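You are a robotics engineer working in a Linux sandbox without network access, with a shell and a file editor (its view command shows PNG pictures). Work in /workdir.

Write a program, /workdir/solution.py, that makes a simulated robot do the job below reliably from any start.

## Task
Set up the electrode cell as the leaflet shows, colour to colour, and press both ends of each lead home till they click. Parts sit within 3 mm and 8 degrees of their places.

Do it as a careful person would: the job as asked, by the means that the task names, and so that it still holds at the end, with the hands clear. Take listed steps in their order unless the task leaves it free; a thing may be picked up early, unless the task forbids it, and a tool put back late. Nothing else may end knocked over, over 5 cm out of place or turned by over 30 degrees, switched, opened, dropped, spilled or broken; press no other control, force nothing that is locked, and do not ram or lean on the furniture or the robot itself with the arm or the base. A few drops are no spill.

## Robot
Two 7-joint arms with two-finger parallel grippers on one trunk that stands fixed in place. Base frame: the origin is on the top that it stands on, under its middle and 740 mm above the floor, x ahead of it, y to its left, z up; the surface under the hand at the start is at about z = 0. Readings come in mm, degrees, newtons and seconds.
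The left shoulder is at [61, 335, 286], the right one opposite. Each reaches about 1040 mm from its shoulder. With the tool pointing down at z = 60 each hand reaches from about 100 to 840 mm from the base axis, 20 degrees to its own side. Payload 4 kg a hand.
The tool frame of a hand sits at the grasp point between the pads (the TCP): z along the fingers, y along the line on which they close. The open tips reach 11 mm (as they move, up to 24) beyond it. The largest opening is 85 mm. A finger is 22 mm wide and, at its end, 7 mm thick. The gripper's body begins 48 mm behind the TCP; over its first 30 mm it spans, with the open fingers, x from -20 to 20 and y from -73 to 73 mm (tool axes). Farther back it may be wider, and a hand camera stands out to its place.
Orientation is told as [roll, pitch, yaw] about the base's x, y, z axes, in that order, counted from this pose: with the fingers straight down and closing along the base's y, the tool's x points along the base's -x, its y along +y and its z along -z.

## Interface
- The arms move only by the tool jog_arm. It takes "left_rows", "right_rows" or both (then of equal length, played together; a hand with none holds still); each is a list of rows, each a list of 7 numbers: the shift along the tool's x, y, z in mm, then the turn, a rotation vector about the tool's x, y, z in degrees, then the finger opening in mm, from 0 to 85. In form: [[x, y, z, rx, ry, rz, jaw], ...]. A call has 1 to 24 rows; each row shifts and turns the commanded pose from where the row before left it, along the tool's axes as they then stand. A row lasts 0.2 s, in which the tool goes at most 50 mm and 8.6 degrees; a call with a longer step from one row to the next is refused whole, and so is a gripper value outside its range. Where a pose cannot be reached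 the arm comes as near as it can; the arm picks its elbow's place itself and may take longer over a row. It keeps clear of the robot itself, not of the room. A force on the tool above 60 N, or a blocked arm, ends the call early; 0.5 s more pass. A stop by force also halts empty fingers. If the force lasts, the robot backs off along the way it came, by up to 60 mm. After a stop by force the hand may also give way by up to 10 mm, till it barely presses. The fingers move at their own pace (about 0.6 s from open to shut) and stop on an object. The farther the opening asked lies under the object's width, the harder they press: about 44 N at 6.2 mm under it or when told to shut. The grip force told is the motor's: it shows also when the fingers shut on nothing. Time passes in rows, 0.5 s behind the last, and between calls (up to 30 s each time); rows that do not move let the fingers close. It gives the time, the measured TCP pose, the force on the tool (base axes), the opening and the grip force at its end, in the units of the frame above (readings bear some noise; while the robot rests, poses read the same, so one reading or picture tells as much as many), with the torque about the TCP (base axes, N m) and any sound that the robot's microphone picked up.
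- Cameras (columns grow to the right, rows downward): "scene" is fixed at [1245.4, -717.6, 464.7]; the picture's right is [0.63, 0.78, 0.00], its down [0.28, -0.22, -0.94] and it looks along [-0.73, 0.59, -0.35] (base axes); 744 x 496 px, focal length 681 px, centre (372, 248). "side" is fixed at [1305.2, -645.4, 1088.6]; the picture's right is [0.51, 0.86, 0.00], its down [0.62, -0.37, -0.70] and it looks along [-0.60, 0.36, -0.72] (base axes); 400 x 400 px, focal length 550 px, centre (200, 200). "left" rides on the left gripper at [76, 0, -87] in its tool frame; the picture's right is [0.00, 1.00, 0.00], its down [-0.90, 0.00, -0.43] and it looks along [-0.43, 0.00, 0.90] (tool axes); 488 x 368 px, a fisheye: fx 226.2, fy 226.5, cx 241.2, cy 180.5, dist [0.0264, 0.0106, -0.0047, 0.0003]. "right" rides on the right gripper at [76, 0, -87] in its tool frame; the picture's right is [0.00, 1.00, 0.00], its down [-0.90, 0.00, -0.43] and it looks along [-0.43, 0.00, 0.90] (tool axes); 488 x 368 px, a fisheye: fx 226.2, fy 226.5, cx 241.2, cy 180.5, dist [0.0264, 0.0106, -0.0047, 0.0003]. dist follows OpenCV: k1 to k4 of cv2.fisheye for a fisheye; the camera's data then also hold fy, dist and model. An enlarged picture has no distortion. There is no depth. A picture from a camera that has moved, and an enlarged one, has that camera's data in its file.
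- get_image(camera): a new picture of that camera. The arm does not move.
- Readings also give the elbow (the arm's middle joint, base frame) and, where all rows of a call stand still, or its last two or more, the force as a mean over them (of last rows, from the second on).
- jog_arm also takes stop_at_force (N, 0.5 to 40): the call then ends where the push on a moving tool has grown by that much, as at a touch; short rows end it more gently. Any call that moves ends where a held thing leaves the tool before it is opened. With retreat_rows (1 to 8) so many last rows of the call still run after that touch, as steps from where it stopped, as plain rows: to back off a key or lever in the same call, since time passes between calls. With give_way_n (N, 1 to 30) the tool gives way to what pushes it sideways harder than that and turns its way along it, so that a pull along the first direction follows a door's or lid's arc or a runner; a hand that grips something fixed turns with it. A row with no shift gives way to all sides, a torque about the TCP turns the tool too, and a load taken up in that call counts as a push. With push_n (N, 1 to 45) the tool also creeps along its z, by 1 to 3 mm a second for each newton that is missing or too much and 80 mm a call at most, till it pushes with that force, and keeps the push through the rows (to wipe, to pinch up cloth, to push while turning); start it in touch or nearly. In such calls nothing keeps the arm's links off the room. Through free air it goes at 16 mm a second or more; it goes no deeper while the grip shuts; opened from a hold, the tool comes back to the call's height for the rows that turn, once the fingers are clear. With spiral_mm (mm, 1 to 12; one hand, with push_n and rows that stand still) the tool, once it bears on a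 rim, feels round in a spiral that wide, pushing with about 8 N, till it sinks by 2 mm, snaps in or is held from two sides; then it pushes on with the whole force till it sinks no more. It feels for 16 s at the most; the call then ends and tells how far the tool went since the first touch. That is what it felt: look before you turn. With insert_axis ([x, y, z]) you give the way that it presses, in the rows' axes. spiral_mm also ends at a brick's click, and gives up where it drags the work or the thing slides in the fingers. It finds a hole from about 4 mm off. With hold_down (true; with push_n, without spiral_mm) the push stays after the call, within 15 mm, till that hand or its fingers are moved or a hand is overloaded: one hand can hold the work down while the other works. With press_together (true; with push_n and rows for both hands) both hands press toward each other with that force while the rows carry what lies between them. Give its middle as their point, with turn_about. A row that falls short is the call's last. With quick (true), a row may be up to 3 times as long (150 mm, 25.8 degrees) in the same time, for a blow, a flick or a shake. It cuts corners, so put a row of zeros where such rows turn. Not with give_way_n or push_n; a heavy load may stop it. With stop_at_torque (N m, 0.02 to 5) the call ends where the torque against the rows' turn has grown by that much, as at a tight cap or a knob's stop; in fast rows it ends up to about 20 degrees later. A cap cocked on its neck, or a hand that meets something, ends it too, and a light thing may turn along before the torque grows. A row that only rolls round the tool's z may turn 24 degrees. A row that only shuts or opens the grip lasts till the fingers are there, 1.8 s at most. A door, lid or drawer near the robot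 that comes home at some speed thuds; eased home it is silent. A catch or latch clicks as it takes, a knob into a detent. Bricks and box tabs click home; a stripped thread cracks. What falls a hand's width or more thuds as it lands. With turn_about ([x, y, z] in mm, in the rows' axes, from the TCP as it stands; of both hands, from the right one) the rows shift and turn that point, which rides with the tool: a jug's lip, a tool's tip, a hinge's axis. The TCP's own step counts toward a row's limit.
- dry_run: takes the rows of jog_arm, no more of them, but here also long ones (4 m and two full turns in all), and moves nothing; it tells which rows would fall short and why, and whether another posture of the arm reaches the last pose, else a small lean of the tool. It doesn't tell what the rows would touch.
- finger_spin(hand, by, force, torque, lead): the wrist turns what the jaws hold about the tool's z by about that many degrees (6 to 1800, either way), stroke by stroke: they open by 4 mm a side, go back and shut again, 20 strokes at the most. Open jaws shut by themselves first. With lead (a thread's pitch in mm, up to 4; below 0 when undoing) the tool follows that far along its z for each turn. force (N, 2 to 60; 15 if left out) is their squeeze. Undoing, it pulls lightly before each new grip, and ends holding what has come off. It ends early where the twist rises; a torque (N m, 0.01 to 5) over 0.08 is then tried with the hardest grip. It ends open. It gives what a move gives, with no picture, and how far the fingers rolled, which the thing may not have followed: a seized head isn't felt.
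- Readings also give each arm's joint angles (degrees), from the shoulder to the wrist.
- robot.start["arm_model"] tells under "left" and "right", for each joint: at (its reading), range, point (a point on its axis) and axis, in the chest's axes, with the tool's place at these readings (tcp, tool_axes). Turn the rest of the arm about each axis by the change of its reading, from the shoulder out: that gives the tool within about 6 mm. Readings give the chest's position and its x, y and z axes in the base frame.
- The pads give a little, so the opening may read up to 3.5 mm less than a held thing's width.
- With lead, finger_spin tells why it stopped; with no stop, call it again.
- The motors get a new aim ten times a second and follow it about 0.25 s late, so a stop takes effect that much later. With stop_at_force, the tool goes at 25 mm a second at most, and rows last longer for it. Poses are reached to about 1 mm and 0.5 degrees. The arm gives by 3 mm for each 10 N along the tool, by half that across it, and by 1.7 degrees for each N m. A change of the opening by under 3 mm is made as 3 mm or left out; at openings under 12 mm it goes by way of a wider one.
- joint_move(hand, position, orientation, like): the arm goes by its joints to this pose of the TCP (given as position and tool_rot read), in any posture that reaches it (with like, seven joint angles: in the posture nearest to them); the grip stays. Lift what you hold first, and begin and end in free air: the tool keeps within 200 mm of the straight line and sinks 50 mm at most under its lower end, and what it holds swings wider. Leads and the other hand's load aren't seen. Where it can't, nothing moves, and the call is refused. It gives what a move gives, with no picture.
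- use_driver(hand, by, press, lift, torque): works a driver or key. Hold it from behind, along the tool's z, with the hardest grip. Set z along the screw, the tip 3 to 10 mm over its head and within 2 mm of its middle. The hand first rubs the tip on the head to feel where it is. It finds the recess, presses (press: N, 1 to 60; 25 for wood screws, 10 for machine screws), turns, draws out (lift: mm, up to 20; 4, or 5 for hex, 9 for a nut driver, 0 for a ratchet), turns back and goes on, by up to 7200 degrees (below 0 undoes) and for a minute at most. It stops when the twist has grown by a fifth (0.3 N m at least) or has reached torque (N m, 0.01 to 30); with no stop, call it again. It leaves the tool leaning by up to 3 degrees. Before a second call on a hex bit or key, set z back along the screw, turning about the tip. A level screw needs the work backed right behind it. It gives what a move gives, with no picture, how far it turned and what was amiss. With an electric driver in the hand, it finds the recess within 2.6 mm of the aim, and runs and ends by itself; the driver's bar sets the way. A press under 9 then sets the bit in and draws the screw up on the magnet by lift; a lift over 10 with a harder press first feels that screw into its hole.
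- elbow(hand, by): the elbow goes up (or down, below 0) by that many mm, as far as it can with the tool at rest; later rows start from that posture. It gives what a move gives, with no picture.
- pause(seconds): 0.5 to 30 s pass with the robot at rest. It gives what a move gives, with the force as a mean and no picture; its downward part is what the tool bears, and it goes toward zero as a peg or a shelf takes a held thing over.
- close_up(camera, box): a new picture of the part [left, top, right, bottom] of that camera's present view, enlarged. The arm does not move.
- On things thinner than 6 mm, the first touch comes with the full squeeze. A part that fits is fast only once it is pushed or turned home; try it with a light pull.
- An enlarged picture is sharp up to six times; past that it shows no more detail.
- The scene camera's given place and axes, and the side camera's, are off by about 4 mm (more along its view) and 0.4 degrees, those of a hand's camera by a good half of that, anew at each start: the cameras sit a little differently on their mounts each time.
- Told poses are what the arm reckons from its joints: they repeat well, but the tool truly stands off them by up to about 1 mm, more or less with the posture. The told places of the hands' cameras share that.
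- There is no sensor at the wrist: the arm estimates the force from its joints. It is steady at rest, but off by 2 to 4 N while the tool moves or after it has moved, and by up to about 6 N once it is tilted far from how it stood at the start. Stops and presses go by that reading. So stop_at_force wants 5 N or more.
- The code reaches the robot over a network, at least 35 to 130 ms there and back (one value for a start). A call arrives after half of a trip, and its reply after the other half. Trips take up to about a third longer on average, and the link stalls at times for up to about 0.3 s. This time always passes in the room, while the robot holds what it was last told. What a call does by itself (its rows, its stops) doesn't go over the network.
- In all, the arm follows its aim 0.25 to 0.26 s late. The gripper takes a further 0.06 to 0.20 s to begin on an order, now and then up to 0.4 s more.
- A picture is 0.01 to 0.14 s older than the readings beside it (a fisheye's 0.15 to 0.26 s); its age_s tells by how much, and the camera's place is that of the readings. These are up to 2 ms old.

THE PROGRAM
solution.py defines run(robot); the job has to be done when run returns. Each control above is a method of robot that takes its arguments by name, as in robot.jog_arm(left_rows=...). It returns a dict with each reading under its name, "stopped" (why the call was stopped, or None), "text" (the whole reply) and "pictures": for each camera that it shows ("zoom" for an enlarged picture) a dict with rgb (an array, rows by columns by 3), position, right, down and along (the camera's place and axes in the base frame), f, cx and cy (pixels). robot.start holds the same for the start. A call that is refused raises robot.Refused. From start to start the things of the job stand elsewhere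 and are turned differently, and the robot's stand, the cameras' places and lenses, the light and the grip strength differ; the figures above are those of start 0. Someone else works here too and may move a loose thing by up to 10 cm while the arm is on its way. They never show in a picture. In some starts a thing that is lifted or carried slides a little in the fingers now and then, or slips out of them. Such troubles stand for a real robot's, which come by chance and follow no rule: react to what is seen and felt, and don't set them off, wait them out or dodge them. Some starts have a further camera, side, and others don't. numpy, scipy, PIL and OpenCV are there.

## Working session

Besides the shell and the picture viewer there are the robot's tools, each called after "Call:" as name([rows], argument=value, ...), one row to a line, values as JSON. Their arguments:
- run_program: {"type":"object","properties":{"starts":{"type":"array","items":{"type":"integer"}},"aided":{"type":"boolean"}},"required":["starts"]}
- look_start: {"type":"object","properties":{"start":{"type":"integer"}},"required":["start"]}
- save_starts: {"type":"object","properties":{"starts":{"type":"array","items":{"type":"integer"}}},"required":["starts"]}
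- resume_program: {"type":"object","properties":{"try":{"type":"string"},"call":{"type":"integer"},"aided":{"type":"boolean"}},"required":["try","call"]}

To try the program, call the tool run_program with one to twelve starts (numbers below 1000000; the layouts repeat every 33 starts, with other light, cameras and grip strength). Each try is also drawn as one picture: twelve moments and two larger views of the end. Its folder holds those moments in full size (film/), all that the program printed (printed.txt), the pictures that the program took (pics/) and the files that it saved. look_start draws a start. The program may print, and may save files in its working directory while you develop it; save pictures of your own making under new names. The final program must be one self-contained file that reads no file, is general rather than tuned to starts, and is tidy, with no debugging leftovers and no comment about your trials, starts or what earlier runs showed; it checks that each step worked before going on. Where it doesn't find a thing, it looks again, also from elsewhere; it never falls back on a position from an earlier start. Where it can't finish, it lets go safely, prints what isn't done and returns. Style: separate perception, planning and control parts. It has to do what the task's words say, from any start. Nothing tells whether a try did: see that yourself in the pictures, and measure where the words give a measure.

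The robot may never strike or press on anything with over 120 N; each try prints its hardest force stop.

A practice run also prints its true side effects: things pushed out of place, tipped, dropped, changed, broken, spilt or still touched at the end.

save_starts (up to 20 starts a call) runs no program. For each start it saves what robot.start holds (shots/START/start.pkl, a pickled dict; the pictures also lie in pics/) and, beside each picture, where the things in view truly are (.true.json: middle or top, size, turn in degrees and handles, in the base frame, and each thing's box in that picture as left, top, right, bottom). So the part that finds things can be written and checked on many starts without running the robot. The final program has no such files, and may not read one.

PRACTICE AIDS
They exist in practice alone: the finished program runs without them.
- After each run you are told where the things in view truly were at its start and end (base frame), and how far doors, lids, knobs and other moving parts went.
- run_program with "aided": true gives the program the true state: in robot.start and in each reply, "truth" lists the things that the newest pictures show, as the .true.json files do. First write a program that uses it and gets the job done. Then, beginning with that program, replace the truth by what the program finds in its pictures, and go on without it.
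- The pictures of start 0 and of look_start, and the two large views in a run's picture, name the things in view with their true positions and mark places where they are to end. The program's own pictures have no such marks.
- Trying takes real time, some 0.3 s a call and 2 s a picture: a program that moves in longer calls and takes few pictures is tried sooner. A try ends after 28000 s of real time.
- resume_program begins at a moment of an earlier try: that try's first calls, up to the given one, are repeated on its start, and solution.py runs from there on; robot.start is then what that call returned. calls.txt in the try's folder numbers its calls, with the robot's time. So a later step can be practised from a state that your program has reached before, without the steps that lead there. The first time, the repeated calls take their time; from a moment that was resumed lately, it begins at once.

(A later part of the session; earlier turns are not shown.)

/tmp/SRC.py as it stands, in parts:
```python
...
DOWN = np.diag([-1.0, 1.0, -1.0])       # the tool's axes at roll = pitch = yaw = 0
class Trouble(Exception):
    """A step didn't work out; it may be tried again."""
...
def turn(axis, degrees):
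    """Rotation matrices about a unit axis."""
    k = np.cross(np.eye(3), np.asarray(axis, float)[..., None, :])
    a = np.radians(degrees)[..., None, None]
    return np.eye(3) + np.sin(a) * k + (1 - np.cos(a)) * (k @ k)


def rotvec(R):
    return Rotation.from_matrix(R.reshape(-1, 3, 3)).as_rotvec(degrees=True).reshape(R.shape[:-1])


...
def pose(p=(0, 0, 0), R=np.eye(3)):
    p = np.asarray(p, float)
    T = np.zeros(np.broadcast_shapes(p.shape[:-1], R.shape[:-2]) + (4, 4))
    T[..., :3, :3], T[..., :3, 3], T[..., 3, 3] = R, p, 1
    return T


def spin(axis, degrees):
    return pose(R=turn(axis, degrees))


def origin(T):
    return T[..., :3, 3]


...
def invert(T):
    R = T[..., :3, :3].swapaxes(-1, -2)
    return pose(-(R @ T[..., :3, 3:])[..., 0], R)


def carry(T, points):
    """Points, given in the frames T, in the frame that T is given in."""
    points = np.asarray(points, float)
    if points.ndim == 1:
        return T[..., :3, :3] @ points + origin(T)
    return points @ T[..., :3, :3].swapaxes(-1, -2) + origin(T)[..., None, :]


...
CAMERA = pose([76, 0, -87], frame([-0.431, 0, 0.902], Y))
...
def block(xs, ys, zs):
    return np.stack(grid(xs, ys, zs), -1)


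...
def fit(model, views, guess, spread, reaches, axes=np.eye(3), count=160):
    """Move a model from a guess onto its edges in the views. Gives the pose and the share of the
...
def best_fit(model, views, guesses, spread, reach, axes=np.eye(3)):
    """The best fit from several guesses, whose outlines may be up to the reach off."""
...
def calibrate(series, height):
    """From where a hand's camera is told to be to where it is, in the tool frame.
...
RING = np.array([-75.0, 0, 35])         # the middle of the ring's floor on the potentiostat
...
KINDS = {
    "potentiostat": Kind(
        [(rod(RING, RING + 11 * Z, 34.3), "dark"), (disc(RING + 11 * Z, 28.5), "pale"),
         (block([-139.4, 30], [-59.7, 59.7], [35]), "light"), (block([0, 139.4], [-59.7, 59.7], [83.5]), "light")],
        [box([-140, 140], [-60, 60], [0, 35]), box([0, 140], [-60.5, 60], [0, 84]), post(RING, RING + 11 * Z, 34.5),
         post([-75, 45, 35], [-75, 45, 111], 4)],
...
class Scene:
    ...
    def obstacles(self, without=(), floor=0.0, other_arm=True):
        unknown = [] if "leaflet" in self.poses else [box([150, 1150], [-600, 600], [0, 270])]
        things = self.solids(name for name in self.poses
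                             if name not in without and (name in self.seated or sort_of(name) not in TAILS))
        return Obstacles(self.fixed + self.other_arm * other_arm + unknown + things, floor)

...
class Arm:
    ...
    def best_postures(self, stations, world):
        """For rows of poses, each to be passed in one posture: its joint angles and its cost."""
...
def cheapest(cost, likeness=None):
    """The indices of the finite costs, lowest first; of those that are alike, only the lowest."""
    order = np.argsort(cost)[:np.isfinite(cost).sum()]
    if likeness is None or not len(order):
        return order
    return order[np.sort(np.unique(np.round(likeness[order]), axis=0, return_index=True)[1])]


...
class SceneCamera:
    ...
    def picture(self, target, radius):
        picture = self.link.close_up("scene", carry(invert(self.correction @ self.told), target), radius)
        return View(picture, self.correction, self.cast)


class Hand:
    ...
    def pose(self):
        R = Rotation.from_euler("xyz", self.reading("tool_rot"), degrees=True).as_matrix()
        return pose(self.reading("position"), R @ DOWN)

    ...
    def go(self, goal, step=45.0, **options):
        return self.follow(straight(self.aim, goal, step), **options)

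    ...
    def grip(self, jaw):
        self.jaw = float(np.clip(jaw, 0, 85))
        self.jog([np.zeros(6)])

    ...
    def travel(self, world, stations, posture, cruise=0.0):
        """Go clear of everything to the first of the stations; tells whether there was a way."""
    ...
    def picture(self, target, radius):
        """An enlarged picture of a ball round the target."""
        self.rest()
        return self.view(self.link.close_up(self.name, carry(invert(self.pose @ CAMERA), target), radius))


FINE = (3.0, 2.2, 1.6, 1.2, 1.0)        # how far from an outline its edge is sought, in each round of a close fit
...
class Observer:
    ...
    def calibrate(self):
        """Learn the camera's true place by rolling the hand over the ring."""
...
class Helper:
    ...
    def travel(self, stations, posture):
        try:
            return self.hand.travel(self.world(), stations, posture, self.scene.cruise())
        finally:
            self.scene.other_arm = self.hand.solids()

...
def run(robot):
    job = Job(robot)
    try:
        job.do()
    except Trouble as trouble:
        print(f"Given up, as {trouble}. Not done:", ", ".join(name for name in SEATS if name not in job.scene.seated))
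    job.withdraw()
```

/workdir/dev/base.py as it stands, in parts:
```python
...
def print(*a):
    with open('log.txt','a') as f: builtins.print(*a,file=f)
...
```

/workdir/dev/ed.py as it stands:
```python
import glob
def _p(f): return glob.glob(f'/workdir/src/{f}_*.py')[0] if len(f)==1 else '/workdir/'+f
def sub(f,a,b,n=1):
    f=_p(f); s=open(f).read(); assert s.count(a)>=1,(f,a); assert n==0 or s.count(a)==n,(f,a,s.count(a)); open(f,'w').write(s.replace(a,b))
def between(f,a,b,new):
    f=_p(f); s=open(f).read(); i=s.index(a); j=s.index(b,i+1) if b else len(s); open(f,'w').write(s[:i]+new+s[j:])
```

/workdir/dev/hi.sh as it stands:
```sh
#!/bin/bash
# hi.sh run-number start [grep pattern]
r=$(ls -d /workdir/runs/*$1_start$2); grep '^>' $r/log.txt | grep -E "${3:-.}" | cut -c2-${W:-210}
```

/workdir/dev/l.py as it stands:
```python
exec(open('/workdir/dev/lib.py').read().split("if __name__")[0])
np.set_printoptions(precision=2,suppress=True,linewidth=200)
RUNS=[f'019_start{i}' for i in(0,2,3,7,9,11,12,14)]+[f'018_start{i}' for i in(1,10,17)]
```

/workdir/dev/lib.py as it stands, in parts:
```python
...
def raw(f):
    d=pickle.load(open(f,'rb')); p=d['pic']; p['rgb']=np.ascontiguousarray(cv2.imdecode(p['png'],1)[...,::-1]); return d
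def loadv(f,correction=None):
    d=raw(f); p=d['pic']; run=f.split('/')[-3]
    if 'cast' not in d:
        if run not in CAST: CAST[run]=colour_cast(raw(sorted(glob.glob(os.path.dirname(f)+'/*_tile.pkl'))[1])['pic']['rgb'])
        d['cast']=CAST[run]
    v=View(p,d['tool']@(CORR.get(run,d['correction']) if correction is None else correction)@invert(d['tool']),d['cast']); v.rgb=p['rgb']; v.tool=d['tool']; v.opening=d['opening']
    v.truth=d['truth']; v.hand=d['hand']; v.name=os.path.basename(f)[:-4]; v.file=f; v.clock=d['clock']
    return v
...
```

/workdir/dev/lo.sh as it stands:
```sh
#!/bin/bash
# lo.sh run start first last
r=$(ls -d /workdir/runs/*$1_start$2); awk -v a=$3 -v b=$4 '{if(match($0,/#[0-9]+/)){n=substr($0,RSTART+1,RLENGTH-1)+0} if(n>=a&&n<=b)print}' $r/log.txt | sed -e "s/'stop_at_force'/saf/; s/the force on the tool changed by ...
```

View /tmp/v.png

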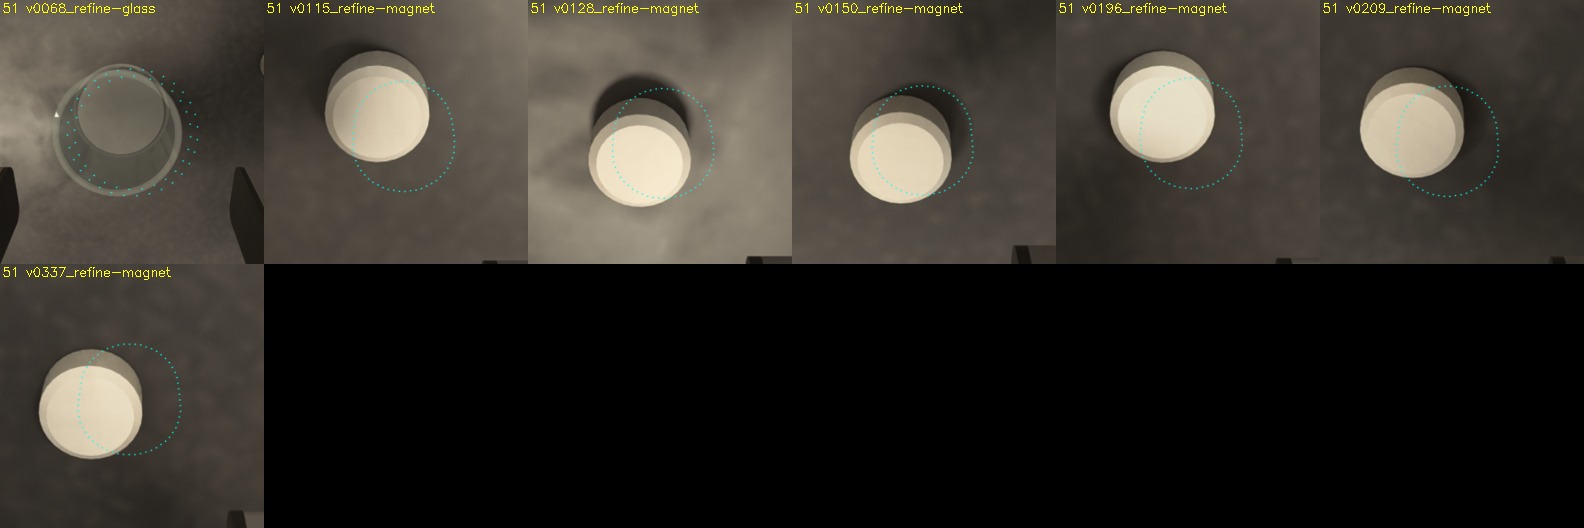

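```bash
cd /workdir; grep -h '> calib' runs/042_*/log.txt runs/032_*/log.txt | cut -c1-230; python3 dev/ov.py 6 0.55 042_51:calibrate 042_38:calibrate 042_39:calibrate; cat src/b_view.py
```

```text
> calib [ 1.9  2.7 -1.5] [0.08, -0.11, -0.03] [[555.7, -117.1, 45.8], [555.8, -116.9, 46.0], [555.6, -116.9, 45.6]] [[555.8, -116.9, 46.3], [555.7, -116.7, 46.4], [555.7, -116.9, 46.3]]
> calib [ 1.3 -0.3  0.5] [-0.14, -0.02, 0.01] [[455.3, -116.7, 46.3], [455.3, -116.6, 46.3], [455.2, -116.6, 45.6]] [[455.3, -116.8, 46.3], [455.3, -116.8, 46.6], [455.2, -116.8, 46.4]]
> calib [-0.5  0.6 -1.6] [-0.01, 0.01, -0.01] [[456.4, -117.3, 44.9], [456.2, -117.2, 45.3], [456.3, -117.3, 44.7]] [[456.2, -117.3, 45.3], [456.1, -117.3, 45.6], [456.2, -117.5, 45.7]]
> calib [ 0.6 -1.1  0.6] [-0.38, 0.02, 0.01] [[455.3, -116.8, 45.8], [455.4, -116.8, 46.8], [455.4, -116.7, 45.5]] [[455.1, -116.8, 46.4], [455.2, -117.1, 46.3], [455.3, -116.9, 46.1]]
> calib [ 4.7  0.9 -2.4] [-0.03, 0.12, -0.01] [[456.2, -117.6, 45.3]] [[455.7, -117.7, 45.8], [455.6, -117.6, 45.9]]
> calib [ 2.5 -2.3 -0.6] [0.07, 0.07, 0.03] [[553.7, -117.8, 46.0]] [[554.0, -117.9, 46.0], [554.0, -117.8, 46.5]]
> calib [ 0.7 -2.  -1. ] [0.02, -0.17, 0.04] [[454.5, -118.1, 45.2], [454.3, -118.0, 45.5], [454.4, -118.2, 45.3]] [[454.3, -118.2, 45.8], [454.3, -118.4, 46.1], [454.3, -118.2, 45.7]]
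> calib [ 1.2 -1.3 -0.7] [-0.08, 0.02, 0.01] [[456.1, -116.9, 46.0], [456.2, -116.9, 46.2], [456.2, -116.8, 45.9]] [[455.9, -116.9, 46.7], [455.9, -117.1, 46.6], [456.0, -117.1, 46.6]]
> calib [ 0.9  2.8 -2.1] [0.01, -0.07, -0.04] [[645.9, 118.5, 45.3], [645.7, 118.5, 44.9], [645.9, 118.4, 46.2]] [[645.6, 118.5, 46.0], [645.7, 118.4, 45.6], [645.8, 118.5, 46.0]]
> calib [ 2.  -1.4 -4.6] [0.2, 0.12, 0.03] [[456.5, -117.9, 45.1], [456.6, -117.7, 45.4], [456.4, -117.6, 45.5]] [[456.4, -117.6, 45.4], [456.3, -117.6, 45.8], [456.4, -117.6, 45.6]]
> calib [ 1.6  0.5 -2.6] [0.18, 0.07, -0.0] [[455.1, -118.3, 45.6], [455.2, -118.2, 45.2], [455.0, -118.1, 45.3]] [[455.0, -118.2, 45.6], [455.0, -118.2, 45.8], [455.0, -118.1, 45.5]]
> calib [ 0. -0.  2.] [-0.0, 0.02, 0.0] [[509.1, -118.2, 45.7]] [[508.6, -118.4, 46.7]]
> calib [0.8 0.2 1.5] [0.18, -0.08, 0.0] [[455.9, -119.4, 45.5], [456.0, -119.2, 45.9], [455.8, -119.2, 45.4]] [[455.6, -119.3, 46.5], [455.6, -119.2, 46.1], [455.5, -119.3, 46.0]]
> calib [ 2.   2.6 -1. ] [0.07, -0.13, -0.03] [[555.9, -117.1, 45.4], [555.7, -116.7, 45.5], [555.5, -117.1, 45.7]] [[555.6, -117.1, 45.6], [555.5, -117.0, 45.9], [555.5, -117.0, 46.0]]
> calib [-0.1  0.9 -1.5] [-0.09, -0.08, -0.01] [[455.2, -118.7, 45.5], [455.2, -118.6, 45.4], [455.1, -118.6, 44.9]] [[454.9, -118.5, 45.8], [455.0, -118.6, 45.8], [455.0, -118.5, 45.3]]
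> calib [ 4.2  0.9 -4.6] [0.18, -0.11, -0.03] [[505.0, -116.5, 45.3], [505.2, -116.8, 46.1], [505.3, -116.3, 45.5]] [[505.4, -117.4, 45.5], [505.3, -117.3, 46.1], [505.4, -117.1, 46.0]]
> calib [-2.5 -1.   2.9] [0.02, -0.08, 0.02] [[455.8, -117.5, 45.4], [455.9, -117.6, 45.8], [456.0, -117.4, 45.3]] [[455.5, -117.3, 46.0], [455.7, -117.8, 46.3], [456.0, -117.6, 46.8]]
> calib [ 0.8 -0.3  0.5] [-0.12, 0.07, -0.0] [[455.3, -116.7, 46.4], [455.2, -116.5, 45.9], [455.1, -116.6, 45.6]] [[455.3, -116.9, 46.2], [455.4, -116.7, 46.5], [455.2, -116.8, 46.4]]
> calib [ 0.7  1.3 -0.8] [-0.11, 0.1, -0.01] [[454.1, -118.1, 46.3], [454.0, -118.0, 45.7], [454.0, -118.0, 45.7]] [[453.8, -118.0, 46.5], [453.9, -118.0, 46.7], [453.9, -118.0, 46.0]]
> calib [ 0.5 -2.  -0.9] [0.24, -0.05, 0.02] [[503.8, -117.1, 45.9], [503.8, -116.9, 46.2], [503.6, -117.0, 45.8]] [[504.1, -116.8, 46.1], [504.0, -116.6, 46.5], [503.9, -116.8, 45.9]]
> calib [-0.3 -2.   2. ] [0.07, -0.14, 0.03] [[355.6, -117.3, 45.2], [355.6, -117.4, 46.5], [355.7, -117.3, 45.3]] [[355.5, -117.1, 46.0], [355.4, -117.1, 46.4], [355.4, -117.2, 45.9]]
> calib [-0.2  1.5 -2.2] [0.08, -0.17, -0.02] [[455.4, -118.0, 44.4], [455.5, -117.8, 45.5], [455.3, -117.8, 45.7]] [[455.5, -118.1, 45.4], [455.6, -118.0, 46.0], [455.4, -117.9, 45.6]]
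> calib [-0.   2.4 -0.5] [-0.13, 0.14, -0.03] [[456.0, -117.0, 45.8], [455.9, -116.9, 46.5], [456.0, -116.9, 45.8]] [[455.8, -117.1, 46.4], [455.9, -117.2, 46.3], [455.9, -117.3, 46.5]]
> calib [ 2.4 -1.1 -0.4] [-0.06, -0.16, 0.02] [[543.5, 118.0, 45.3], [543.5, 118.0, 45.5]] [[544.0, 118.1, 46.3], [544.0, 118.2, 46.2], [544.0, 118.2, 46.1]]


# ======================================================================================
# Perception
# ======================================================================================

HUES = {"red": 2, "green": 133, "blue": -139, "yellow": 50}
# What the inside of an outline is like against its outside: a view's layer, and a gain.
LOOKS = {"light": (0, 4.0), "dark": (0, -4.0), "pale": (0, 12.0), "dim": (0, -12.0),
         **{colour: (i + 1, 3.0) for i, colour in enumerate(HUES)}}


def optics(picture):
    """Focal lengths, centre and fisheye distortion of the camera that took a picture."""
    return (np.array([picture["f"], picture.get("fy", picture["f"])]), np.array([picture["cx"], picture["cy"]]),
            picture["dist"] if picture.get("model") == "fisheye" else None)


def camera_pose(picture):
    return pose(picture["position"], frame(picture["along"], picture["right"]))


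def project(v, focal, centre, dist):
    """Pixel places of points in a camera's frame."""
    if dist is None:
        return centre + focal * v[..., :2] / np.maximum(v[..., 2:], 1e-3)
    r = np.maximum(np.hypot(v[..., :1], v[..., 1:2]), 1e-9)
    t = np.arctan2(r, v[..., 2:])
    return centre + focal * v[..., :2] / r * t * np.polyval([*dist[::-1], 1], t * t)


def colour_cast(rgb):
    """The colour of grey, which most of the room is."""
    pixels = rgb[::3, ::3].reshape(-1, 3).astype(np.float32)
    pixels = pixels[(pixels.min(1) > 30) & (pixels.max(1) < 245)]
    return np.median(pixels / pixels.mean(1, keepdims=True), 0)


class View:
    """A picture with its camera, split into layers: brightness, and how much of each colour."""

    def __init__(self, picture, correction, cast):
        self.camera = correction @ camera_pose(picture)
        self.eye = origin(self.camera)
        self.focal, self.centre, self.dist = optics(picture)
        self.size = np.array(picture["rgb"].shape[1::-1])
        self.screen = []                                  # solids that are known to hide things from it
        r, g, b = cv2.split(cv2.GaussianBlur(picture["rgb"].astype(np.float32) / np.float32(cast), (0, 0), 0.7))
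        bright = np.maximum(np.maximum(r, g), b) + 10
        u, v = (r - (g + b) / 2) / bright, (g - b) * 0.866 / bright
        layers = [(r + g + b) / 3]
        for hue in HUES.values():
            c, s, _ = np.float32(heading(hue))
            layers.append(np.clip((u * c + v * s - 1.3 * abs(v * c - u * s) - 0.08) / 0.3, 0, 1))
        self.layers = np.array(layers)

    def move(self, by):
        self.camera, self.eye = shifted(self.camera, by), self.eye + by

    def project(self, points):
        return project((points - self.eye) @ self.camera[:3, :3], self.focal, self.centre, self.dist) - 0.5

    def shows(self, points, margin=2):
        pixels = self.project(points)
        inside = ((pixels > margin) & (pixels < self.size - 1 - margin)).all(-1)
        return inside & ~Obstacles(self.screen, -np.inf).hides(points, self.eye) if self.screen else inside

    def sample(self, layer, points):
        pixels = self.project(points)
        places = np.broadcast_arrays(layer, pixels[..., 1], pixels[..., 0])
        return ndimage.map_coordinates(self.layers, places, order=1, mode="nearest")


# ---- Models: lists of convex parts, each given by its corners and its looks ----

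def disc(centre, radius, normal=Z):
    R = frame(normal, [0.3, 0.5, 0.1])
    return centre + radius * heading(np.arange(0, 360, 10 if radius > 10 else 20)) @ R.T


def rod(a, b, radius, end_radius=None):
    a, b = np.array(a, float), np.array(b, float)
    return np.r_[disc(a, radius, b - a), disc(b, end_radius or radius, b - a)]


def block(xs, ys, zs):
    return np.stack(grid(xs, ys, zs), -1)


def outline(model, eye, count):
    """About so many points on a model's outlines: places, outward directions and looks."""
    R = frame(model[0][0].mean(0) - eye, [0.3, 0.5, 0.1])
    loops = []
    for corners, _ in model:
        v = (corners - eye) @ R
        flat = v[:, :2] / v[:, 2:]
        order = cv2.convexHull(np.float32(flat * 1000), returnPoints=False).ravel()
        order = np.r_[order, order[0]]
        loops.append((corners[order], flat[order], np.r_[0, np.cumsum(norm(np.diff(flat[order], axis=0)))]))
    step = sum(length[-1] for _, _, length in loops) / count
    places, tangents, parts = [], [], []
    for i, (corners, _, length) in enumerate(loops):
        s = np.arange(step / 2, length[-1], step)
        k = np.searchsorted(length, s) - 1
        side = corners[k + 1] - corners[k]
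        places.append(corners[k] + side * ((s - length[k]) / (length[k + 1] - length[k]))[:, None])
        tangents.append(side)
        parts.append(np.full(len(s), i))
    places, tangents, parts = map(np.concatenate, (places, tangents, parts))
    looks = np.array([LOOKS[name] for _, name in model])[parts]
    v = (places - eye) @ R
    keep = np.ones(len(places), bool)
    for i, (_, flat, _) in enumerate(loops):              # parts that look alike merge
        alike = np.flatnonzero((looks == LOOKS[model[i][1]]).all(1) & (parts != i))
        side, off = unit(np.diff(flat, axis=0)), (v[alike, :2] / v[alike, 2:])[:, None] - flat[:-1]
        keep[alike] &= (side[:, 0] * off[..., 1] - side[:, 1] * off[..., 0] < -0.002).any(1)
    return places[keep], unit(np.cross(tangents, places - eye))[keep], looks[keep]


def find_edges(view, places, outward, looks, reach):
    """How far outward of each place its edge lies in the picture, and how clear it is (0 to 1)."""
    pixel = norm(places - view.eye) / view.focal[0]
    step = np.maximum(reach / 6, 0.9 * pixel)
    s = np.arange(-8, 9) * step[:, None]
    values = view.sample(looks[:, :1], places[:, None] + s[..., None] * outward[:, None])
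    inner, outer = values[:, :-2], values[:, 2:]
    drop = (inner - outer) * looks[:, 1:]
    contrast = np.tanh(drop / np.where(looks[:, :1] == 0, (inner + outer) / 2 + 15, 1))[:, 1:-1]
    before, at, after = drop[:, :-2], drop[:, 1:-1], drop[:, 2:]
    contrast = np.where((at >= before) & (at > after), np.maximum(contrast, 0), 0)
    best = (np.arange(len(places)), (contrast * np.exp(-(np.arange(-6, 7) / 6) ** 2)).argmax(1))
    fine = (after - before)[best] / np.maximum(2 * (2 * at - before - after)[best], 1e-6)
    return s[:, 2:-2][best] + np.clip(fine, -0.5, 0.5) * step, contrast[best], pixel


def fit(model, views, guess, spread, reaches, axes=np.eye(3), count=160):
    """Move a model from a guess onto its edges in the views. Gives the pose and the share of the
    outline that the views bear out.

    The spread tells how far off the guess may be, along and about the axes. The edges are sought
    within each of the reaches in turn.
    """
    spread = np.array(spread) * np.r_[1, 1, 1, np.radians([1, 1, 1])]
    T, moved, share = guess, np.zeros(6), 0.0
    for reach in reaches:
        rows = []
        for view in views:
            places, outward, looks = outline(model, carry(invert(T), view.eye), count)
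            places, outward = carry(T, places), outward @ T[:3, :3].T
            seen = view.shows(places)
            places, outward = places[seen], outward[seen]
            rows.append(np.column_stack([outward @ axes, np.cross(places - origin(T), outward) @ axes,
                                         *find_edges(view, places, outward, looks[seen], reach)]))
        rows = np.concatenate(rows)
        J, (off, clear, pixel) = rows[:, :6] * spread, rows[:, 6:].T
        width, change = np.maximum(reach / 3, pixel), np.zeros(6)
        for _ in range(4):
            weight = clear / (1 + ((off - J @ change) / width) ** 2) ** 2 / (3 * width) ** 2
            change = np.linalg.solve(J.T * weight @ J + np.eye(6), J.T * weight @ off - moved)
        moved += change
        shift, twist = (change * spread).reshape(2, 3) @ axes.T
        T = pose(origin(T) + shift, turn(unit(twist), np.degrees(norm(twist))) @ T[:3, :3])
        share = (clear * np.exp(-((off - J @ change) / (1.5 * width)) ** 2)).sum() / max(len(rows), 0.6 * count)
    return T, share


def best_fit(model, views, guesses, spread, reach, axes=np.eye(3)):
    """The best fit from several guesses, whose outlines may be up to the reach off."""
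    pixel = min(norm(origin(guesses[0]) - view.eye) / view.focal[0] for view in views)
    reaches = np.geomspace(reach, max(2 * pixel, 1.2), 8)
    if len(guesses) > 3:
        shares = [fit(model, views, T, spread, reaches[:3], axes, 80)[1] for T in guesses]
        guesses = [guesses[i] for i in np.argsort(shares)[::-1][:max(3, len(guesses) // 6)]]
    return max((fit(model, views, T, spread, reaches, axes) for T in guesses), key=lambda found: found[1])


def calibrate(series, height):
    """From where a hand's camera is told to be to where it is, in the tool frame.

    Each series holds tool poses that differ only in their roll, and where one mark of known height
    was seen from each. Through a camera that is put right, the mark stays in its place.
    """
    count = 6 + 3 * len(series)
    rows = [np.c_[np.diag([0.4] * 3 + [230.0] * 3), np.zeros((6, count - 5))]]
    for i, sightings in enumerate(series):
        mark = np.eye(count)[6 + 3 * i:9 + 3 * i]
        rows.append(1.4 * np.r_[mark[2], height])
        for tool, seen in sightings:
            R, ray = tool[:3, :3], seen - origin(tool @ CAMERA)
            change = np.c_[R, np.cross(R.T, ray).T, np.zeros((3, count - 6))]
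            rows.append((7 * np.eye(3) - 6 * np.outer(unit(ray), unit(ray))) @ np.c_[change - mark, -seen])
    rows = np.vstack(rows)
    shift, twist = np.linalg.lstsq(rows[:, :-1], rows[:, -1], rcond=None)[0][:6].reshape(2, 3)
    return pose(origin(CAMERA) + shift, turn(unit(twist), np.degrees(norm(twist)))) @ pose(-origin(CAMERA))


def spots(view, look, height, radius, inner, area):
    """Places at this height that look like a disc or a ring, as (strength, place)."""
    cell = max(1.5, (radius - inner) / 6)
    xs, ys = (np.arange(low, high, cell) for low, high in area)
    places = np.stack(np.broadcast_arrays(xs[:, None], ys, height), -1)
    layer, gain = LOOKS[look]
    x, y = np.moveaxis(np.float32(view.project(places)), -1, 0)
    values = cv2.remap(view.layers[layer], x, y, cv2.INTER_LINEAR, borderMode=cv2.BORDER_REPLICATE)
    count = int((1.4 * radius + 6) / cell)
    r = np.hypot(*np.ogrid[-count:count + 1, -count:count + 1]) * cell
    inside = (r < radius) & (r >= inner)
    if layer > 0:
        kernel = np.exp(-(r / radius) ** 2)
        kernel /= kernel.sum()
    else:
        around = ~inside & (r < count * cell) & (r > inner / 1.4)
        kernel = inside / inside.sum() - around / around.sum()
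        values = np.log(values + 15) * np.float32(np.sign(gain))
        if inner:
            values = np.tanh(abs(gain) * ndimage.white_tophat(values, int(2.5 * (radius - inner) / cell)))
    strength = cv2.filter2D(values, -1, np.float32(kernel))
    strength *= (x > 0) & (y > 0) & (x < view.size[0]) & (y < view.size[1])
    peaks = (strength == ndimage.maximum_filter(strength, 2 * int((radius + 8) / cell) + 1)) & (strength > 0.1)
    return list(zip(strength[peaks], places[peaks]))


def colour_depth(view, colour):
    """How many pixels each one lies inside a colour; below zero outside it. A cable across it doesn't count."""
    mask = np.uint8(view.layers[LOOKS[colour][0]] > 0.4)
    crossed = cv2.dilate(np.uint8(np.delete(view.layers, [0, LOOKS[colour][0]], 0).max(0) > 0.4), np.ones((5, 5), np.uint8))
    mask |= crossed & cv2.morphologyEx(mask, cv2.MORPH_CLOSE, cv2.getStructuringElement(cv2.MORPH_ELLIPSE, (21, 21)))
    return cv2.distanceTransform(mask, cv2.DIST_L2, 5) - cv2.distanceTransform(1 - mask, cv2.DIST_L2, 5)


def depth_at(views, depths, places):
    """How far places lie inside a colour in each of the views."""
    return np.array([ndimage.map_coordinates(depth.T, np.moveaxis(view.project(places), -1, 0), order=1)
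                     * norm(places - view.eye) / view.focal[0] for view, depth in zip(views, depths)])


def hidden(views, places):
    return ~np.array([view.shows(places) for view in views])


def coloured_places(colour, views):
    """Places along the middle of whatever has this colour, cables included: rows of x, y, z and radius.
    Every view has to show the colour at such a place, unless it is hidden from it."""
    depths, places, radii = [colour_depth(view, colour) for view in views], [], []
    for view, depth in zip(views, depths):
        row, column = np.argwhere((depth > 1) & (depth > ndimage.maximum_filter(depth, 3) - 0.6))[::2].T
        rays = np.c_[(np.c_[column, row] + 0.5 - view.centre) / view.focal, np.ones(len(row))] @ view.camera[:3, :3].T
        lines = view.eye + rays[:, None] * ((np.arange(1, 165, 1.5) - view.eye[2]) / rays[:, 2:])[..., None]
        sizes = np.maximum(depth_at(views, depths, lines), 0)
        best = np.sqrt(np.minimum(sizes, depth[row, column, None] / 1.5)).sum(0).argmax(1)
        places.append(lines[np.arange(len(best)), best])
        radii.append(sizes[:, np.arange(len(best)), best])
    places, radii = np.concatenate(places), np.concatenate(radii, 1)
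    shown = radii > 0.3
    rows = np.c_[places, np.where(shown, radii, np.inf).min(0)][(shown | hidden(views, places)).all(0) & (shown.sum(0) > 1)]
    rows = rows[np.argsort(-rows[:, 3])]
    rows = rows[np.unique(rows[:, :3] // 3, axis=0, return_index=True)[1]]
    return rows[(norm(rows[:, None, :3] - rows[:, :3]) < 8).sum(1) > 2]


class Cord(NamedTuple):
    """A stretch of cable from an end on."""
    places: np.ndarray
    directions: np.ndarray
    lengths: np.ndarray                 # from that end
    errors: np.ndarray                  # about how far each place may be off


def trace_cable(colour, views, solid, starts, directions, step=4.0):
    """Follow a cable from the likeliest of the starts, on the smooth line that the views bear out best."""
    depths = [colour_depth(view, colour) for view in views]
    bends = np.r_[[Z], heading(*grid(np.arange(0, 360, 45), [83, 73, 58]))]
    paths, costs = starts[:, None], np.zeros(len(starts))
    for _ in range(40):
        ways = bends @ frame(directions, [0.3, 0.5, 0.1]).swapaxes(1, 2)
        places = paths[:, -1:] + step * ways
        misfit = np.clip(1.3 - depth_at(views, depths, places), 0, np.where(hidden(views, paths[:, -1]), 0.8, 3)[..., None])
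        costs = (costs[:, None] + misfit.sum(0) + (angle(bends, Z) / 17) ** 2 / 2 + places[..., 2] / 400
                 + np.maximum(1.5 - solid.distance(places, 5), 0)).ravel()
        order = np.argsort(costs)[:2000]
        states = np.c_[places.reshape(-1, 3)[order] / 1.2, ways.reshape(-1, 3)[order] * 4]
        order = order[np.sort(np.unique(np.round(states), axis=0, return_index=True)[1])[:250]]
        paths = np.concatenate([paths[order // len(bends)], places.reshape(-1, 1, 3)[order]], 1)
        directions, costs = ways.reshape(-1, 3)[order], costs[order]
    path = paths[0]
    directions = unit(np.gradient(ndimage.uniform_filter1d(path, 3, axis=0, mode="nearest"), axis=0))
    across = unit(np.cross(directions, [path - view.eye for view in views]))
    across *= (depth_at(views, depths, path) > 0)[..., None]
    known = np.linalg.eigvalsh(np.einsum("vpi,vpj->pij", across, across))[:, 1]
    return Cord(path, directions, step * np.arange(len(path)), 0.7 / np.sqrt(np.maximum(known, 1e-6)))
```

View /tmp/v.png

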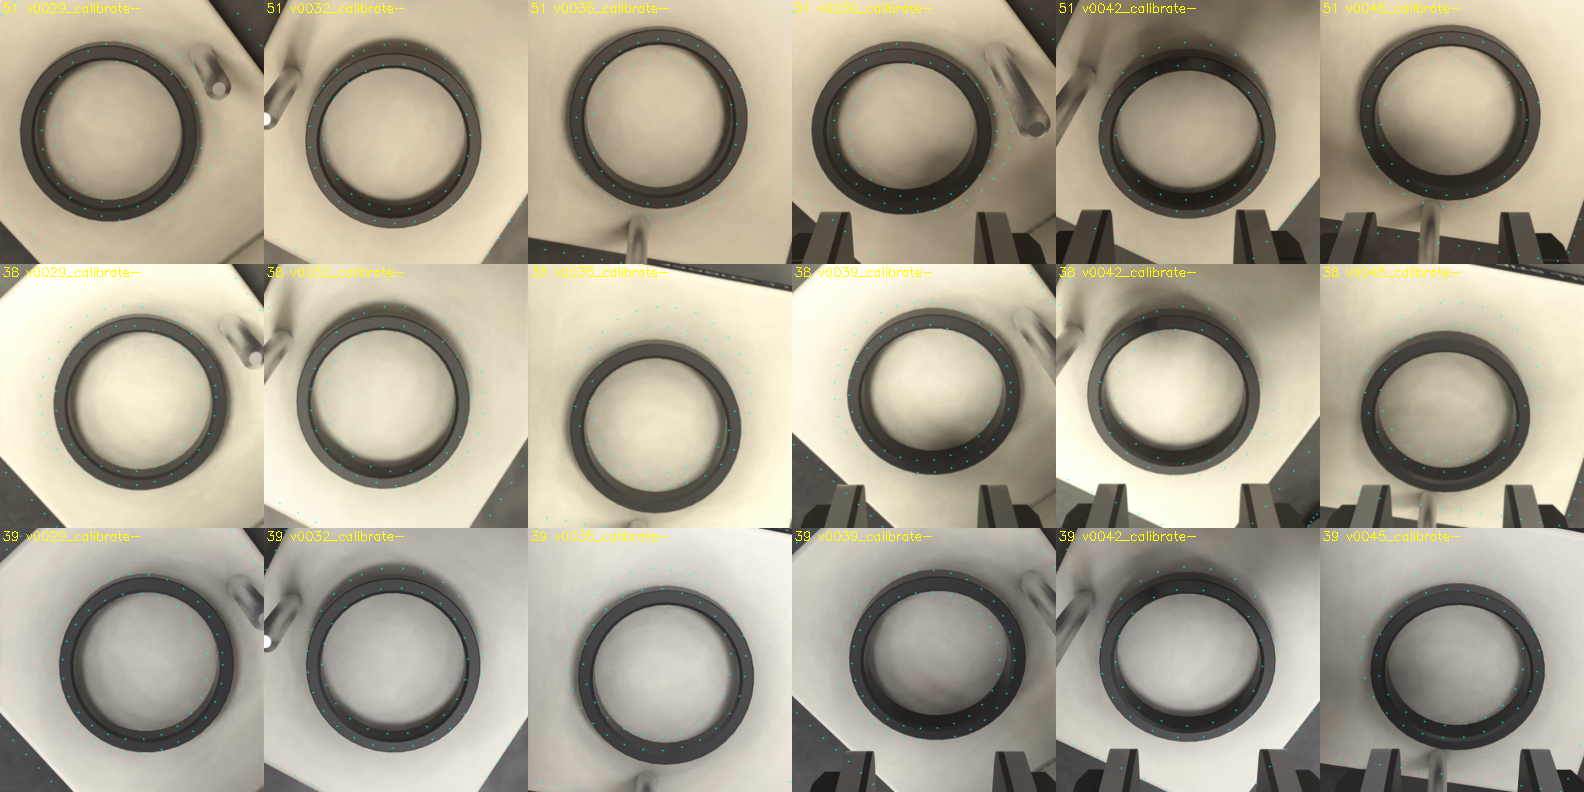

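```bash
cd /workdir; cat > dev/t32.py <<'E'
exec(open('/workdir/dev/l.py').read())
from multiprocessing import Pool
def one(run):
    F=sorted(glob.glob(run+'/v/v*_calibrate*')); series=[[],[]]; sh=[]
    for i,f in enumerate(F):
        d=raw(f); v=loadv(f); ring=d['poses']['potentiostat']@pose(RING+11*Z)
        model=[(c-RING-11*Z,l) for c,l in KINDS['potentiostat'].model[:2]]
        g=ring@pose(block([-14,-7,0,7,14],[-14,-7,0,7,14],[0]))
        T=best_fit(model,[v],g,(5,5,5,.3,.3,.01),7)[0]
        T,s=fit(model,[v],T,(5,5,5,.3,.3,.01),FINE); sh.append(s); series[i//3]+=[(d['tool'],origin(T))]*int(s>.4)
    c=calibrate(series,ring[2,3]); P=np.array([carry(t@c@invert(t),s) for S in series for t,s in S])
    return f"{run[-12:]} {np.round(sh,2)} {origin(c@CAMERA)-origin(CAMERA)} {rotvec(c[:3,:3])} mean {P.mean(0)} sd {P.std(0)}"
with Pool(2) as p: print('\n'.join(p.map(one,sorted(glob.glob('/workdir/runs/042*')+glob.glob('/workdir/runs/032_start[38]*')))))
E
time OMP_NUM_THREADS=1 python3 dev/t32.py
```

```text
s/032_start3 [0.83 0.74 0.8  0.74 0.67 0.7 ] [-0.36 -1.96  2.07] [ 0.07 -0.14  0.03] mean [ 355.52 -117.2    45.91] sd [0.1  0.13 0.48]
/032_start33 [0.85 0.72 0.75 0.76 0.68 0.71] [-0.17  1.49 -2.36] [ 0.08 -0.17 -0.02] mean [ 455.46 -117.93   45.42] sd [0.07 0.12 0.5 ]
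s/032_start8 [0.87 0.88 0.77 0.77 0.78 0.7 ] [ 2.1  -0.87 -0.61] [-0.01 -0.06  0.03] mean [543.86 118.22  45.82] sd [0.24 0.17 0.4 ]
/042_start10 [0.8  0.69 0.75 0.7  0.65 0.68] [ 1.97  2.72 -1.67] [ 0.08 -0.11 -0.03] mean [ 555.72 -116.91   46.05] sd [0.1  0.11 0.36]
/042_start16 [0.84 0.73 0.83 0.74 0.67 0.71] [ 1.35 -0.33  0.49] [-0.14 -0.02  0.01] mean [ 455.24 -116.75   46.27] sd [0.03 0.1  0.31]
/042_start34 [0.86 0.75 0.82 0.79 0.69 0.74] [-0.52  0.6  -1.65] [-0.01  0.01 -0.01] mean [ 456.24 -117.33   45.22] sd [0.11 0.07 0.41]
/042_start37 [0.82 0.74 0.81 0.72 0.66 0.71] [ 0.58 -1.16  0.63] [-0.38  0.02  0.01] mean [ 455.29 -116.87   46.17] sd [0.11 0.12 0.44]
/042_start38 [0.81 0.73 0.75 0.72 0.64 0.67] [ 4.57  1.08 -2.77] [ 0.05  0.27 -0.01] mean [ 455.5  -117.33   45.76] sd [0.15 0.16 0.36]
/042_start39 [0.86 0.76 0.77 0.72 0.69 0.74] [ 2.83 -2.32 -0.72] [ 0.07 -0.01  0.03] mean [ 553.86 -117.77   46.17] sd [0.14 0.09 0.24]
/042_start40 [0.88 0.75 0.79 0.79 0.71 0.75] [ 0.7  -1.96 -1.1 ] [ 0.02 -0.16  0.04] mean [ 454.33 -118.18   45.62] sd [0.09 0.11 0.32]
/042_start42 [0.87 0.72 0.74 0.75 0.68 0.72] [ 1.22 -1.3  -0.79] [-0.08  0.02  0.01] mean [ 456.04 -116.94   46.31] sd [0.14 0.11 0.36]
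/042_start44 [0.86 0.88 0.79 0.75 0.77 0.7 ] [ 0.98  2.75 -2.21] [ 0.01 -0.06 -0.04] mean [645.76 118.45  45.64] sd [0.12 0.07 0.51]
/042_start48 [0.85 0.72 0.77 0.77 0.69 0.72] [ 2.09 -1.41 -4.84] [0.2  0.12 0.03] mean [ 456.43 -117.67   45.44] sd [0.09 0.13 0.31]
/042_start50 [0.85 0.73 0.78 0.76 0.69 0.71] [ 1.66  0.52 -2.77] [ 0.18  0.08 -0.  ] mean [ 455.04 -118.19   45.48] sd [0.07 0.07 0.27]
/042_start51 [0.85 0.76 0.84 0.75 0.67 0.74] [-1.5   3.16  2.26] [-0.16 -0.03 -0.04] mean [ 504.82 -117.47   46.14] sd [0.18 0.17 0.39]
real	0m13.230s
user	0m23.600s
sys	0m0.353s
```

```bash
cd /workdir; dev/lo.sh 042 40 64 76 | cut -c1-260; grep -c "slipped out\|left the tool" runs/042_*/log.txt runs/032_*/log.txt | tr '\n' ' '; grep -h "left the tool" runs/042_*/log.txt runs/032_*/log.txt | cut -c1-110
```

```text
> #64 inspect glass = True [432.    9.   -0.9]z[0.0, 0.0, 1.0]y0.0 d[ 0.4 -2.1 -0.9] true#64 [433, 9, 30] y107 t0 
> #64 plan_install glass = Plan(0.6 tilt 0 G[ 0.  0. 58.] to [ 454.1 -118.4   34.8]z[-0.0, -0.0, 1.0]y-0.2) 
  #65 t95.7 r1 [391.1, 27.6, 156.0] [22, 4, -146] F [-1.9, -1.0, 0.3] o 71.8  
  #66 t97.6 r7 [431.1, 9.8, 117.8] [0, 0, -120] F [0.0, 0.5, 0.1] o 71.8  
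>      share 0.81
>  #68 refine glass = True [431.9   8.9  -0.8]z[0.0, 0.0, 1.0]y0.0 d[-0.1 -0.1  0.1] true#68 [433, 9, 30] y107 t0 
  #69 t100.3 r5 [431.6, 9.1, 93.0] [0, 0, -120] F [-1.0, -0.4, -0.2] o 71.8 {saf: 6.0} 
  #70 t101.8 r4 [431.5, 9.0, 77.0] [0, 0, -120] F [-0.6, -0.8, 0.6] o 71.8 {saf: 6.0} 
  #71 t103.9 r8 [432.1, 9.0, 57.6] [0, 0, -120] F [-0.4, 0.2, -0.1] o 71.8 {saf: 6.0} 
  #72 t105.1 r1 [432.3, 8.9, 57.6] [0, 0, -120] F [-0.4, 0.0, 0.3] o 55.9  
  #73 t106.8 r6 [431.9, 9.1, 82.6] [0, 0, -120] F [0.6, 1.2, -1.4] o 55.9 {saf: 12} 
> #73 take glass  
  #74 t108.6 r9 [444.9, -63.4, 199.7] [0, 0, -120] F [-0.1, 0.7, 0.1] o 50.9  ['heard: thud', 'STOP 6 (right hand): the held thing left the tool; the commanded pose is now the measured one']
> #74 insert glass TROUBLE the arm was stopped on its way true#74 [542, -13, 28] y84 t90
>#74 attempt glass TROUBLE the glass has slipped out true#74 [542, -13, 28] y84 t90
  #75 t110.3 r5 [376.4, -106.3, 364.7] [13, -4, -119] F [-1.6, 0.5, -1.0] o 50.9  
>      share 0.74
runs/042_start10/log.txt:0 runs/042_start16/log.txt:0 runs/042_start34/log.txt:0 runs/042_start37/log.txt:0 runs/042_start38/log.txt:0 runs/042_start39/log.txt:2 runs/042_start40/log.txt:2 runs/042_start42/log.txt:0 runs/042_start44/log.txt:4 runs/042_start48/log.txt:0 runs/042_start50/log.txt:0 runs/042_start51/log.txt:0 runs/032_start0/log.txt:1 runs/032_start10/log.txt:0 runs/032_start12/log.txt:0 runs/032_start13/log.txt:5 runs/032_start14/log.txt:4 runs/032_start16/log.txt:2 runs/032_start19/log.txt:3 runs/032_start2/log.txt:0 runs/032_start3/log.txt:0 runs/032_start33/log.txt:0 runs/032_start5/log.txt:0 runs/032_start8/log.txt:0   #380 t578.4 jog_a r19 [621.7, -295.8, 72.5] [-1, -22, -178] F [0.1, 0.6, -1.4] o 5.6  ['stopped in row 1 (ri
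  #1258 t2033.3 jog_a r18 [756.2, -373.1, 209.5] [0, 13, 123] F [-1.2, 0.7, 2.3] o 4.0  ['stopped in row 5 (ri
  #74 t108.6 jog_a r9 [444.9, -63.4, 199.7] [0, 0, -120] F [-0.1, 0.7, 0.1] o 50.9  ['heard: thud', 'stopped i
  #398 t616.6 jog_a l2 [618.2, 90.4, 163.4] [0, -75, 45] F [0.2, -0.5, -1.6] o 4.3  ['stopped in row 2 (left h
  #1383 t2274.0 jog_a l24 [538.4, 349.5, 236.9] [33, -6, 132] F [-1.1, 0.1, -1.7] o 4.9  ['heard: thud', 'stop
  #464 t744.7 jog_a r17 [912.9, -63.3, 199.4] [0, 48, -166] F [1.5, 0.9, 0.5] o 5.9  ['stopped in row 5 (right
  #884 t1294.6 jog_a r1 [692.5, -196.0, 77.7] [-6, 0, 89] F [-2.0, 1.5, 1.4] o 2.7  ['stopped in row 1 (right 
  #889 t1304.8 jog_a r10 [690.5, -231.0, 143.9] [-6, 0, 90] F [-0.8, 1.0, -1.2] o 1.9  ['stopped in row 3 (rig
  #377 t554.9 jog_a r7 [730.4, -45.7, 60.4] [0, 10, -164] F [-1.9, 0.3, -0.3] o 4.0 {'stop_at_force': 12} ['st
  #107 t154.3 jog_a r24 [456.9, -115.1, 105.2] [0, 0, -135] F [0.5, 0.1, -0.1] o 12.8 {'stop_at_force': 6.0} [
  #442 t661.6 jog_a r3 [460.8, -80.4, 174.6] [0, -68, -73] F [3.9, -0.2, -0.9] o 4.4  ['stopped in row 3 (righ
```

```bash
cd /workdir; cat > /tmp/e.py <<'E'
exec(open('/workdir/dev/ed.py').read())
between('g','''    def calibrate(self):''','''    def align_scene_camera''','''    def calibrate(self):
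        """Learn the camera's true place by rolling the hand over the ring."""
        hand, world, series = self.hand, self.scene.obstacles(), []
        ring = self.scene.poses["potentiostat"] @ pose(RING + 11 * Z)
        hand.grip(30)
        for height in (250, 95):
            tools = pose(origin(ring) + height * Z, DOWN @ turn(Z, np.arange(0, 360, 15)))
            postures, cost = hand.arm.best_postures(tools[:, None], world)
            cost += 3 * abs(postures[:, 6])
            for i in cheapest(cost)[:3]:
                if hand.travel(world, [tools[i]], postures[i]):
                    series.append([sighting for roll in (-110, 0, 110) for sighting in self.spot_ring(ring, tools[i] @ spin(Z, roll))])
                    break
        if max(map(len, series), default=0) < 2:
            raise Trouble("the ring doesn't show from above")
        hand.correction = calibrate(series, ring[2, 3])

    def spot_ring(self, ring, tool):
        """The hand's pose and the place at which its camera sees the top of the ring from there, if it does."""
        model = [(corners - RING - 11 * Z, look) for corners, look in KINDS["potentiostat"].model[:2]]
        self.hand.go(tool)
        views, spread, steps = [self.hand.picture(origin(ring), 55)], (5, 5, 5, 0.3, 0.3, 0.01), np.arange(-14, 15, 7)
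        T, share = fit(model, views, best_fit(model, views, ring @ pose(block(steps, steps, [0])), spread, 7)[0], spread, FINE)
        return [(self.hand.pose, origin(T))] if share > 0.45 else []

''')
E
python3 /tmp/e.py; W=175 dev/hi.sh 042 50 | grep -v share | awk '/#6[0-9][0-9] attempt green plug/{f=1} f' | head -50
```

```text
#618 attempt green plug  
 #621 find_sockets   
      ends ['red plug']  [138, 197, 204]
 #630 inspect_end red plug = True [ 495.6 -291.1    4.8]z[-0.78, 0.63, -0.03]y51.3 d[-0.8  1.1 -1.3] true#630 [497, -292, 6] y52 t90 
 #630 plan_install red plug = Plan(19.3 tilt -90 G[  4.4 -20.7   9. ] to [ 599.5 -194.    48. ]z[-0.01, -1.0, -0.0]y179.6) 
 #630 plan_fetch red plug = Plan(13.5 tilt -90 G[  4.3 -20.4  -1. ] to [ 518.5 -334.1    6. ]z[-0.78, 0.63, 0.0]y50.9) 
 #636 inspect_cord red plug = z[4, 5, 4, 3, 2, 2, 2, 3, 2, 2, 3] e[1, 2, 2, 2, 2, 1, 1, 1, 1, 4, 2] [ 495.6 -291.1    4.8]z[-0.78, 0.63, -0.03]y51.3  true#636 [497, -292, 6] 
 #636 plan_hoist red plug = Hoist(9.6 at [ 467.4 -260.8   23. ] hang 80 to [ 638.5 -335.   104.5]) 
   #640 refine red plug = True [ 495.  -291.2    4.8]z[-0.77, 0.64, -0.03]y50.8 d[-0.6 -0.1  0. ] true#640 [497, -292, 6] y52 t90 
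  #645 take red plug  
   #654 let_go red plug  [ 518.7 -333.8    7.1]z[-0.77, 0.63, -0.0]y50.6  true#654 [518, -337, 9] y-110 t75 
  #654 put_down red plug  
 #654 fetch red plug  
      ends ['red plug']  [50, 214, 152]
 #663 inspect_end red plug = True [ 516.  -336.7    9.2]z[-0.7, 0.67, 0.22]y43.9 d[-2.6 -2.9  2.2] true#663 [518, -337, 9] y-110 t75 
 #663 plan_install red plug = Plan(16.4 tilt -75 G[  3.5 -18.4  12. ] to [ 599.5 -194.    48. ]z[-0.01, -1.0, -0.0]y179.6) 
 #663 plan_fetch red plug = Plan(5.6 tilt -58 G[  2. -23.   1.] to [ 578.5 -334.5    6. ]z[-0.28, 0.96, 0.0]y16.3) 
   #668 refine red plug = True [ 515.5 -336.4    9.2]z[-0.69, 0.69, 0.22]y42.9 d[-0.5  0.4  0. ] true#668 [518, -337, 9] y-110 t75 
  #673 take red plug  
   #682 let_go red plug  [ 578.2 -333.8   21. ]z[-0.28, 0.96, 0.01]y16.1  true#682 [578, -337, 9] y-121 t73 
  #682 put_down red plug  
 #682 fetch red plug  
      ends ['red plug']  [66, 166, 165]
 #691 inspect_end red plug = True [ 576.  -336.1   10.4]z[-0.61, 0.75, 0.26]y41.0 d[ -2.2  -2.3 -10.6] true#691 [578, -337, 9] y-121 t73 
 #691 plan_install red plug = Plan(2.3 tilt -75 G[ -1.9 -18.   11.9] to [ 599.5 -194.    48. ]z[-0.01, -1.0, -0.0]y179.6) 
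  #695 refine red plug = True [ 576.1 -336.1   10.4]z[-0.61, 0.75, 0.26]y40.6 d[ 0.1 -0.   0. ] true#695 [578, -337, 9] y-121 t73 
 #700 take red plug  
 #702 insert red plug TROUBLE the arm was stopped on its way true#702 [598, -222, 93] y2 t87
 #703 insert red plug TROUBLE the arm was stopped on its way true#703 [599, -221, 94] y1 t88
 #704 insert red plug TROUBLE the arm was stopped on its way true#704 [599, -222, 93] y2 t88
#704 attempt red plug TROUBLE the arm was stopped on its way true#704 [599, -222, 93] y2 t88
 #714 let_go red plug  [ 576.5 -336.6   10.2]z[-0.61, 0.75, 0.25]y40.7  true#714 [576, -340, 9] y-138 t74 
#714 put_down red plug  
 #724 find_sockets  TROUBLE the sockets aren't found 
#724 attempt red plug TROUBLE the sockets aren't found true#724 [576, -340, 9] y-138 t74
 #734 find_sockets  TROUBLE the sockets aren't found 
#734 attempt blue plug TROUBLE the sockets aren't found true#734 [381, -308, 6] y-158 t90
 #744 find_sockets  TROUBLE the sockets aren't found 
#744 attempt blue plug TROUBLE the sockets aren't found true#744 [381, -308, 6] y-158 t90
 #754 find_sockets  TROUBLE the sockets aren't found 
#754 attempt red plug TROUBLE the sockets aren't found true#754 [576, -340, 9] y-138 t74
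 #764 find_sockets  TROUBLE the sockets aren't found 
#764 attempt red plug TROUBLE the sockets aren't found true#764 [576, -340, 9] y-138 t74
 #774 find_sockets  TROUBLE the sockets aren't found 
#774 attempt blue plug TROUBLE the sockets aren't found true#774 [381, -308, 6] y-158 t90
 #784 find_sockets  TROUBLE the sockets aren't found 
#784 attempt blue plug TROUBLE the sockets aren't found true#784 [381, -308, 6] y-158 t90
 #794 find_sockets  TROUBLE the sockets aren't found 
#794 attempt red plug TROUBLE the sockets aren't found true#794 [576, -340, 9] y-138 t74
 #804 find_sockets  TROUBLE the sockets aren't found 
```

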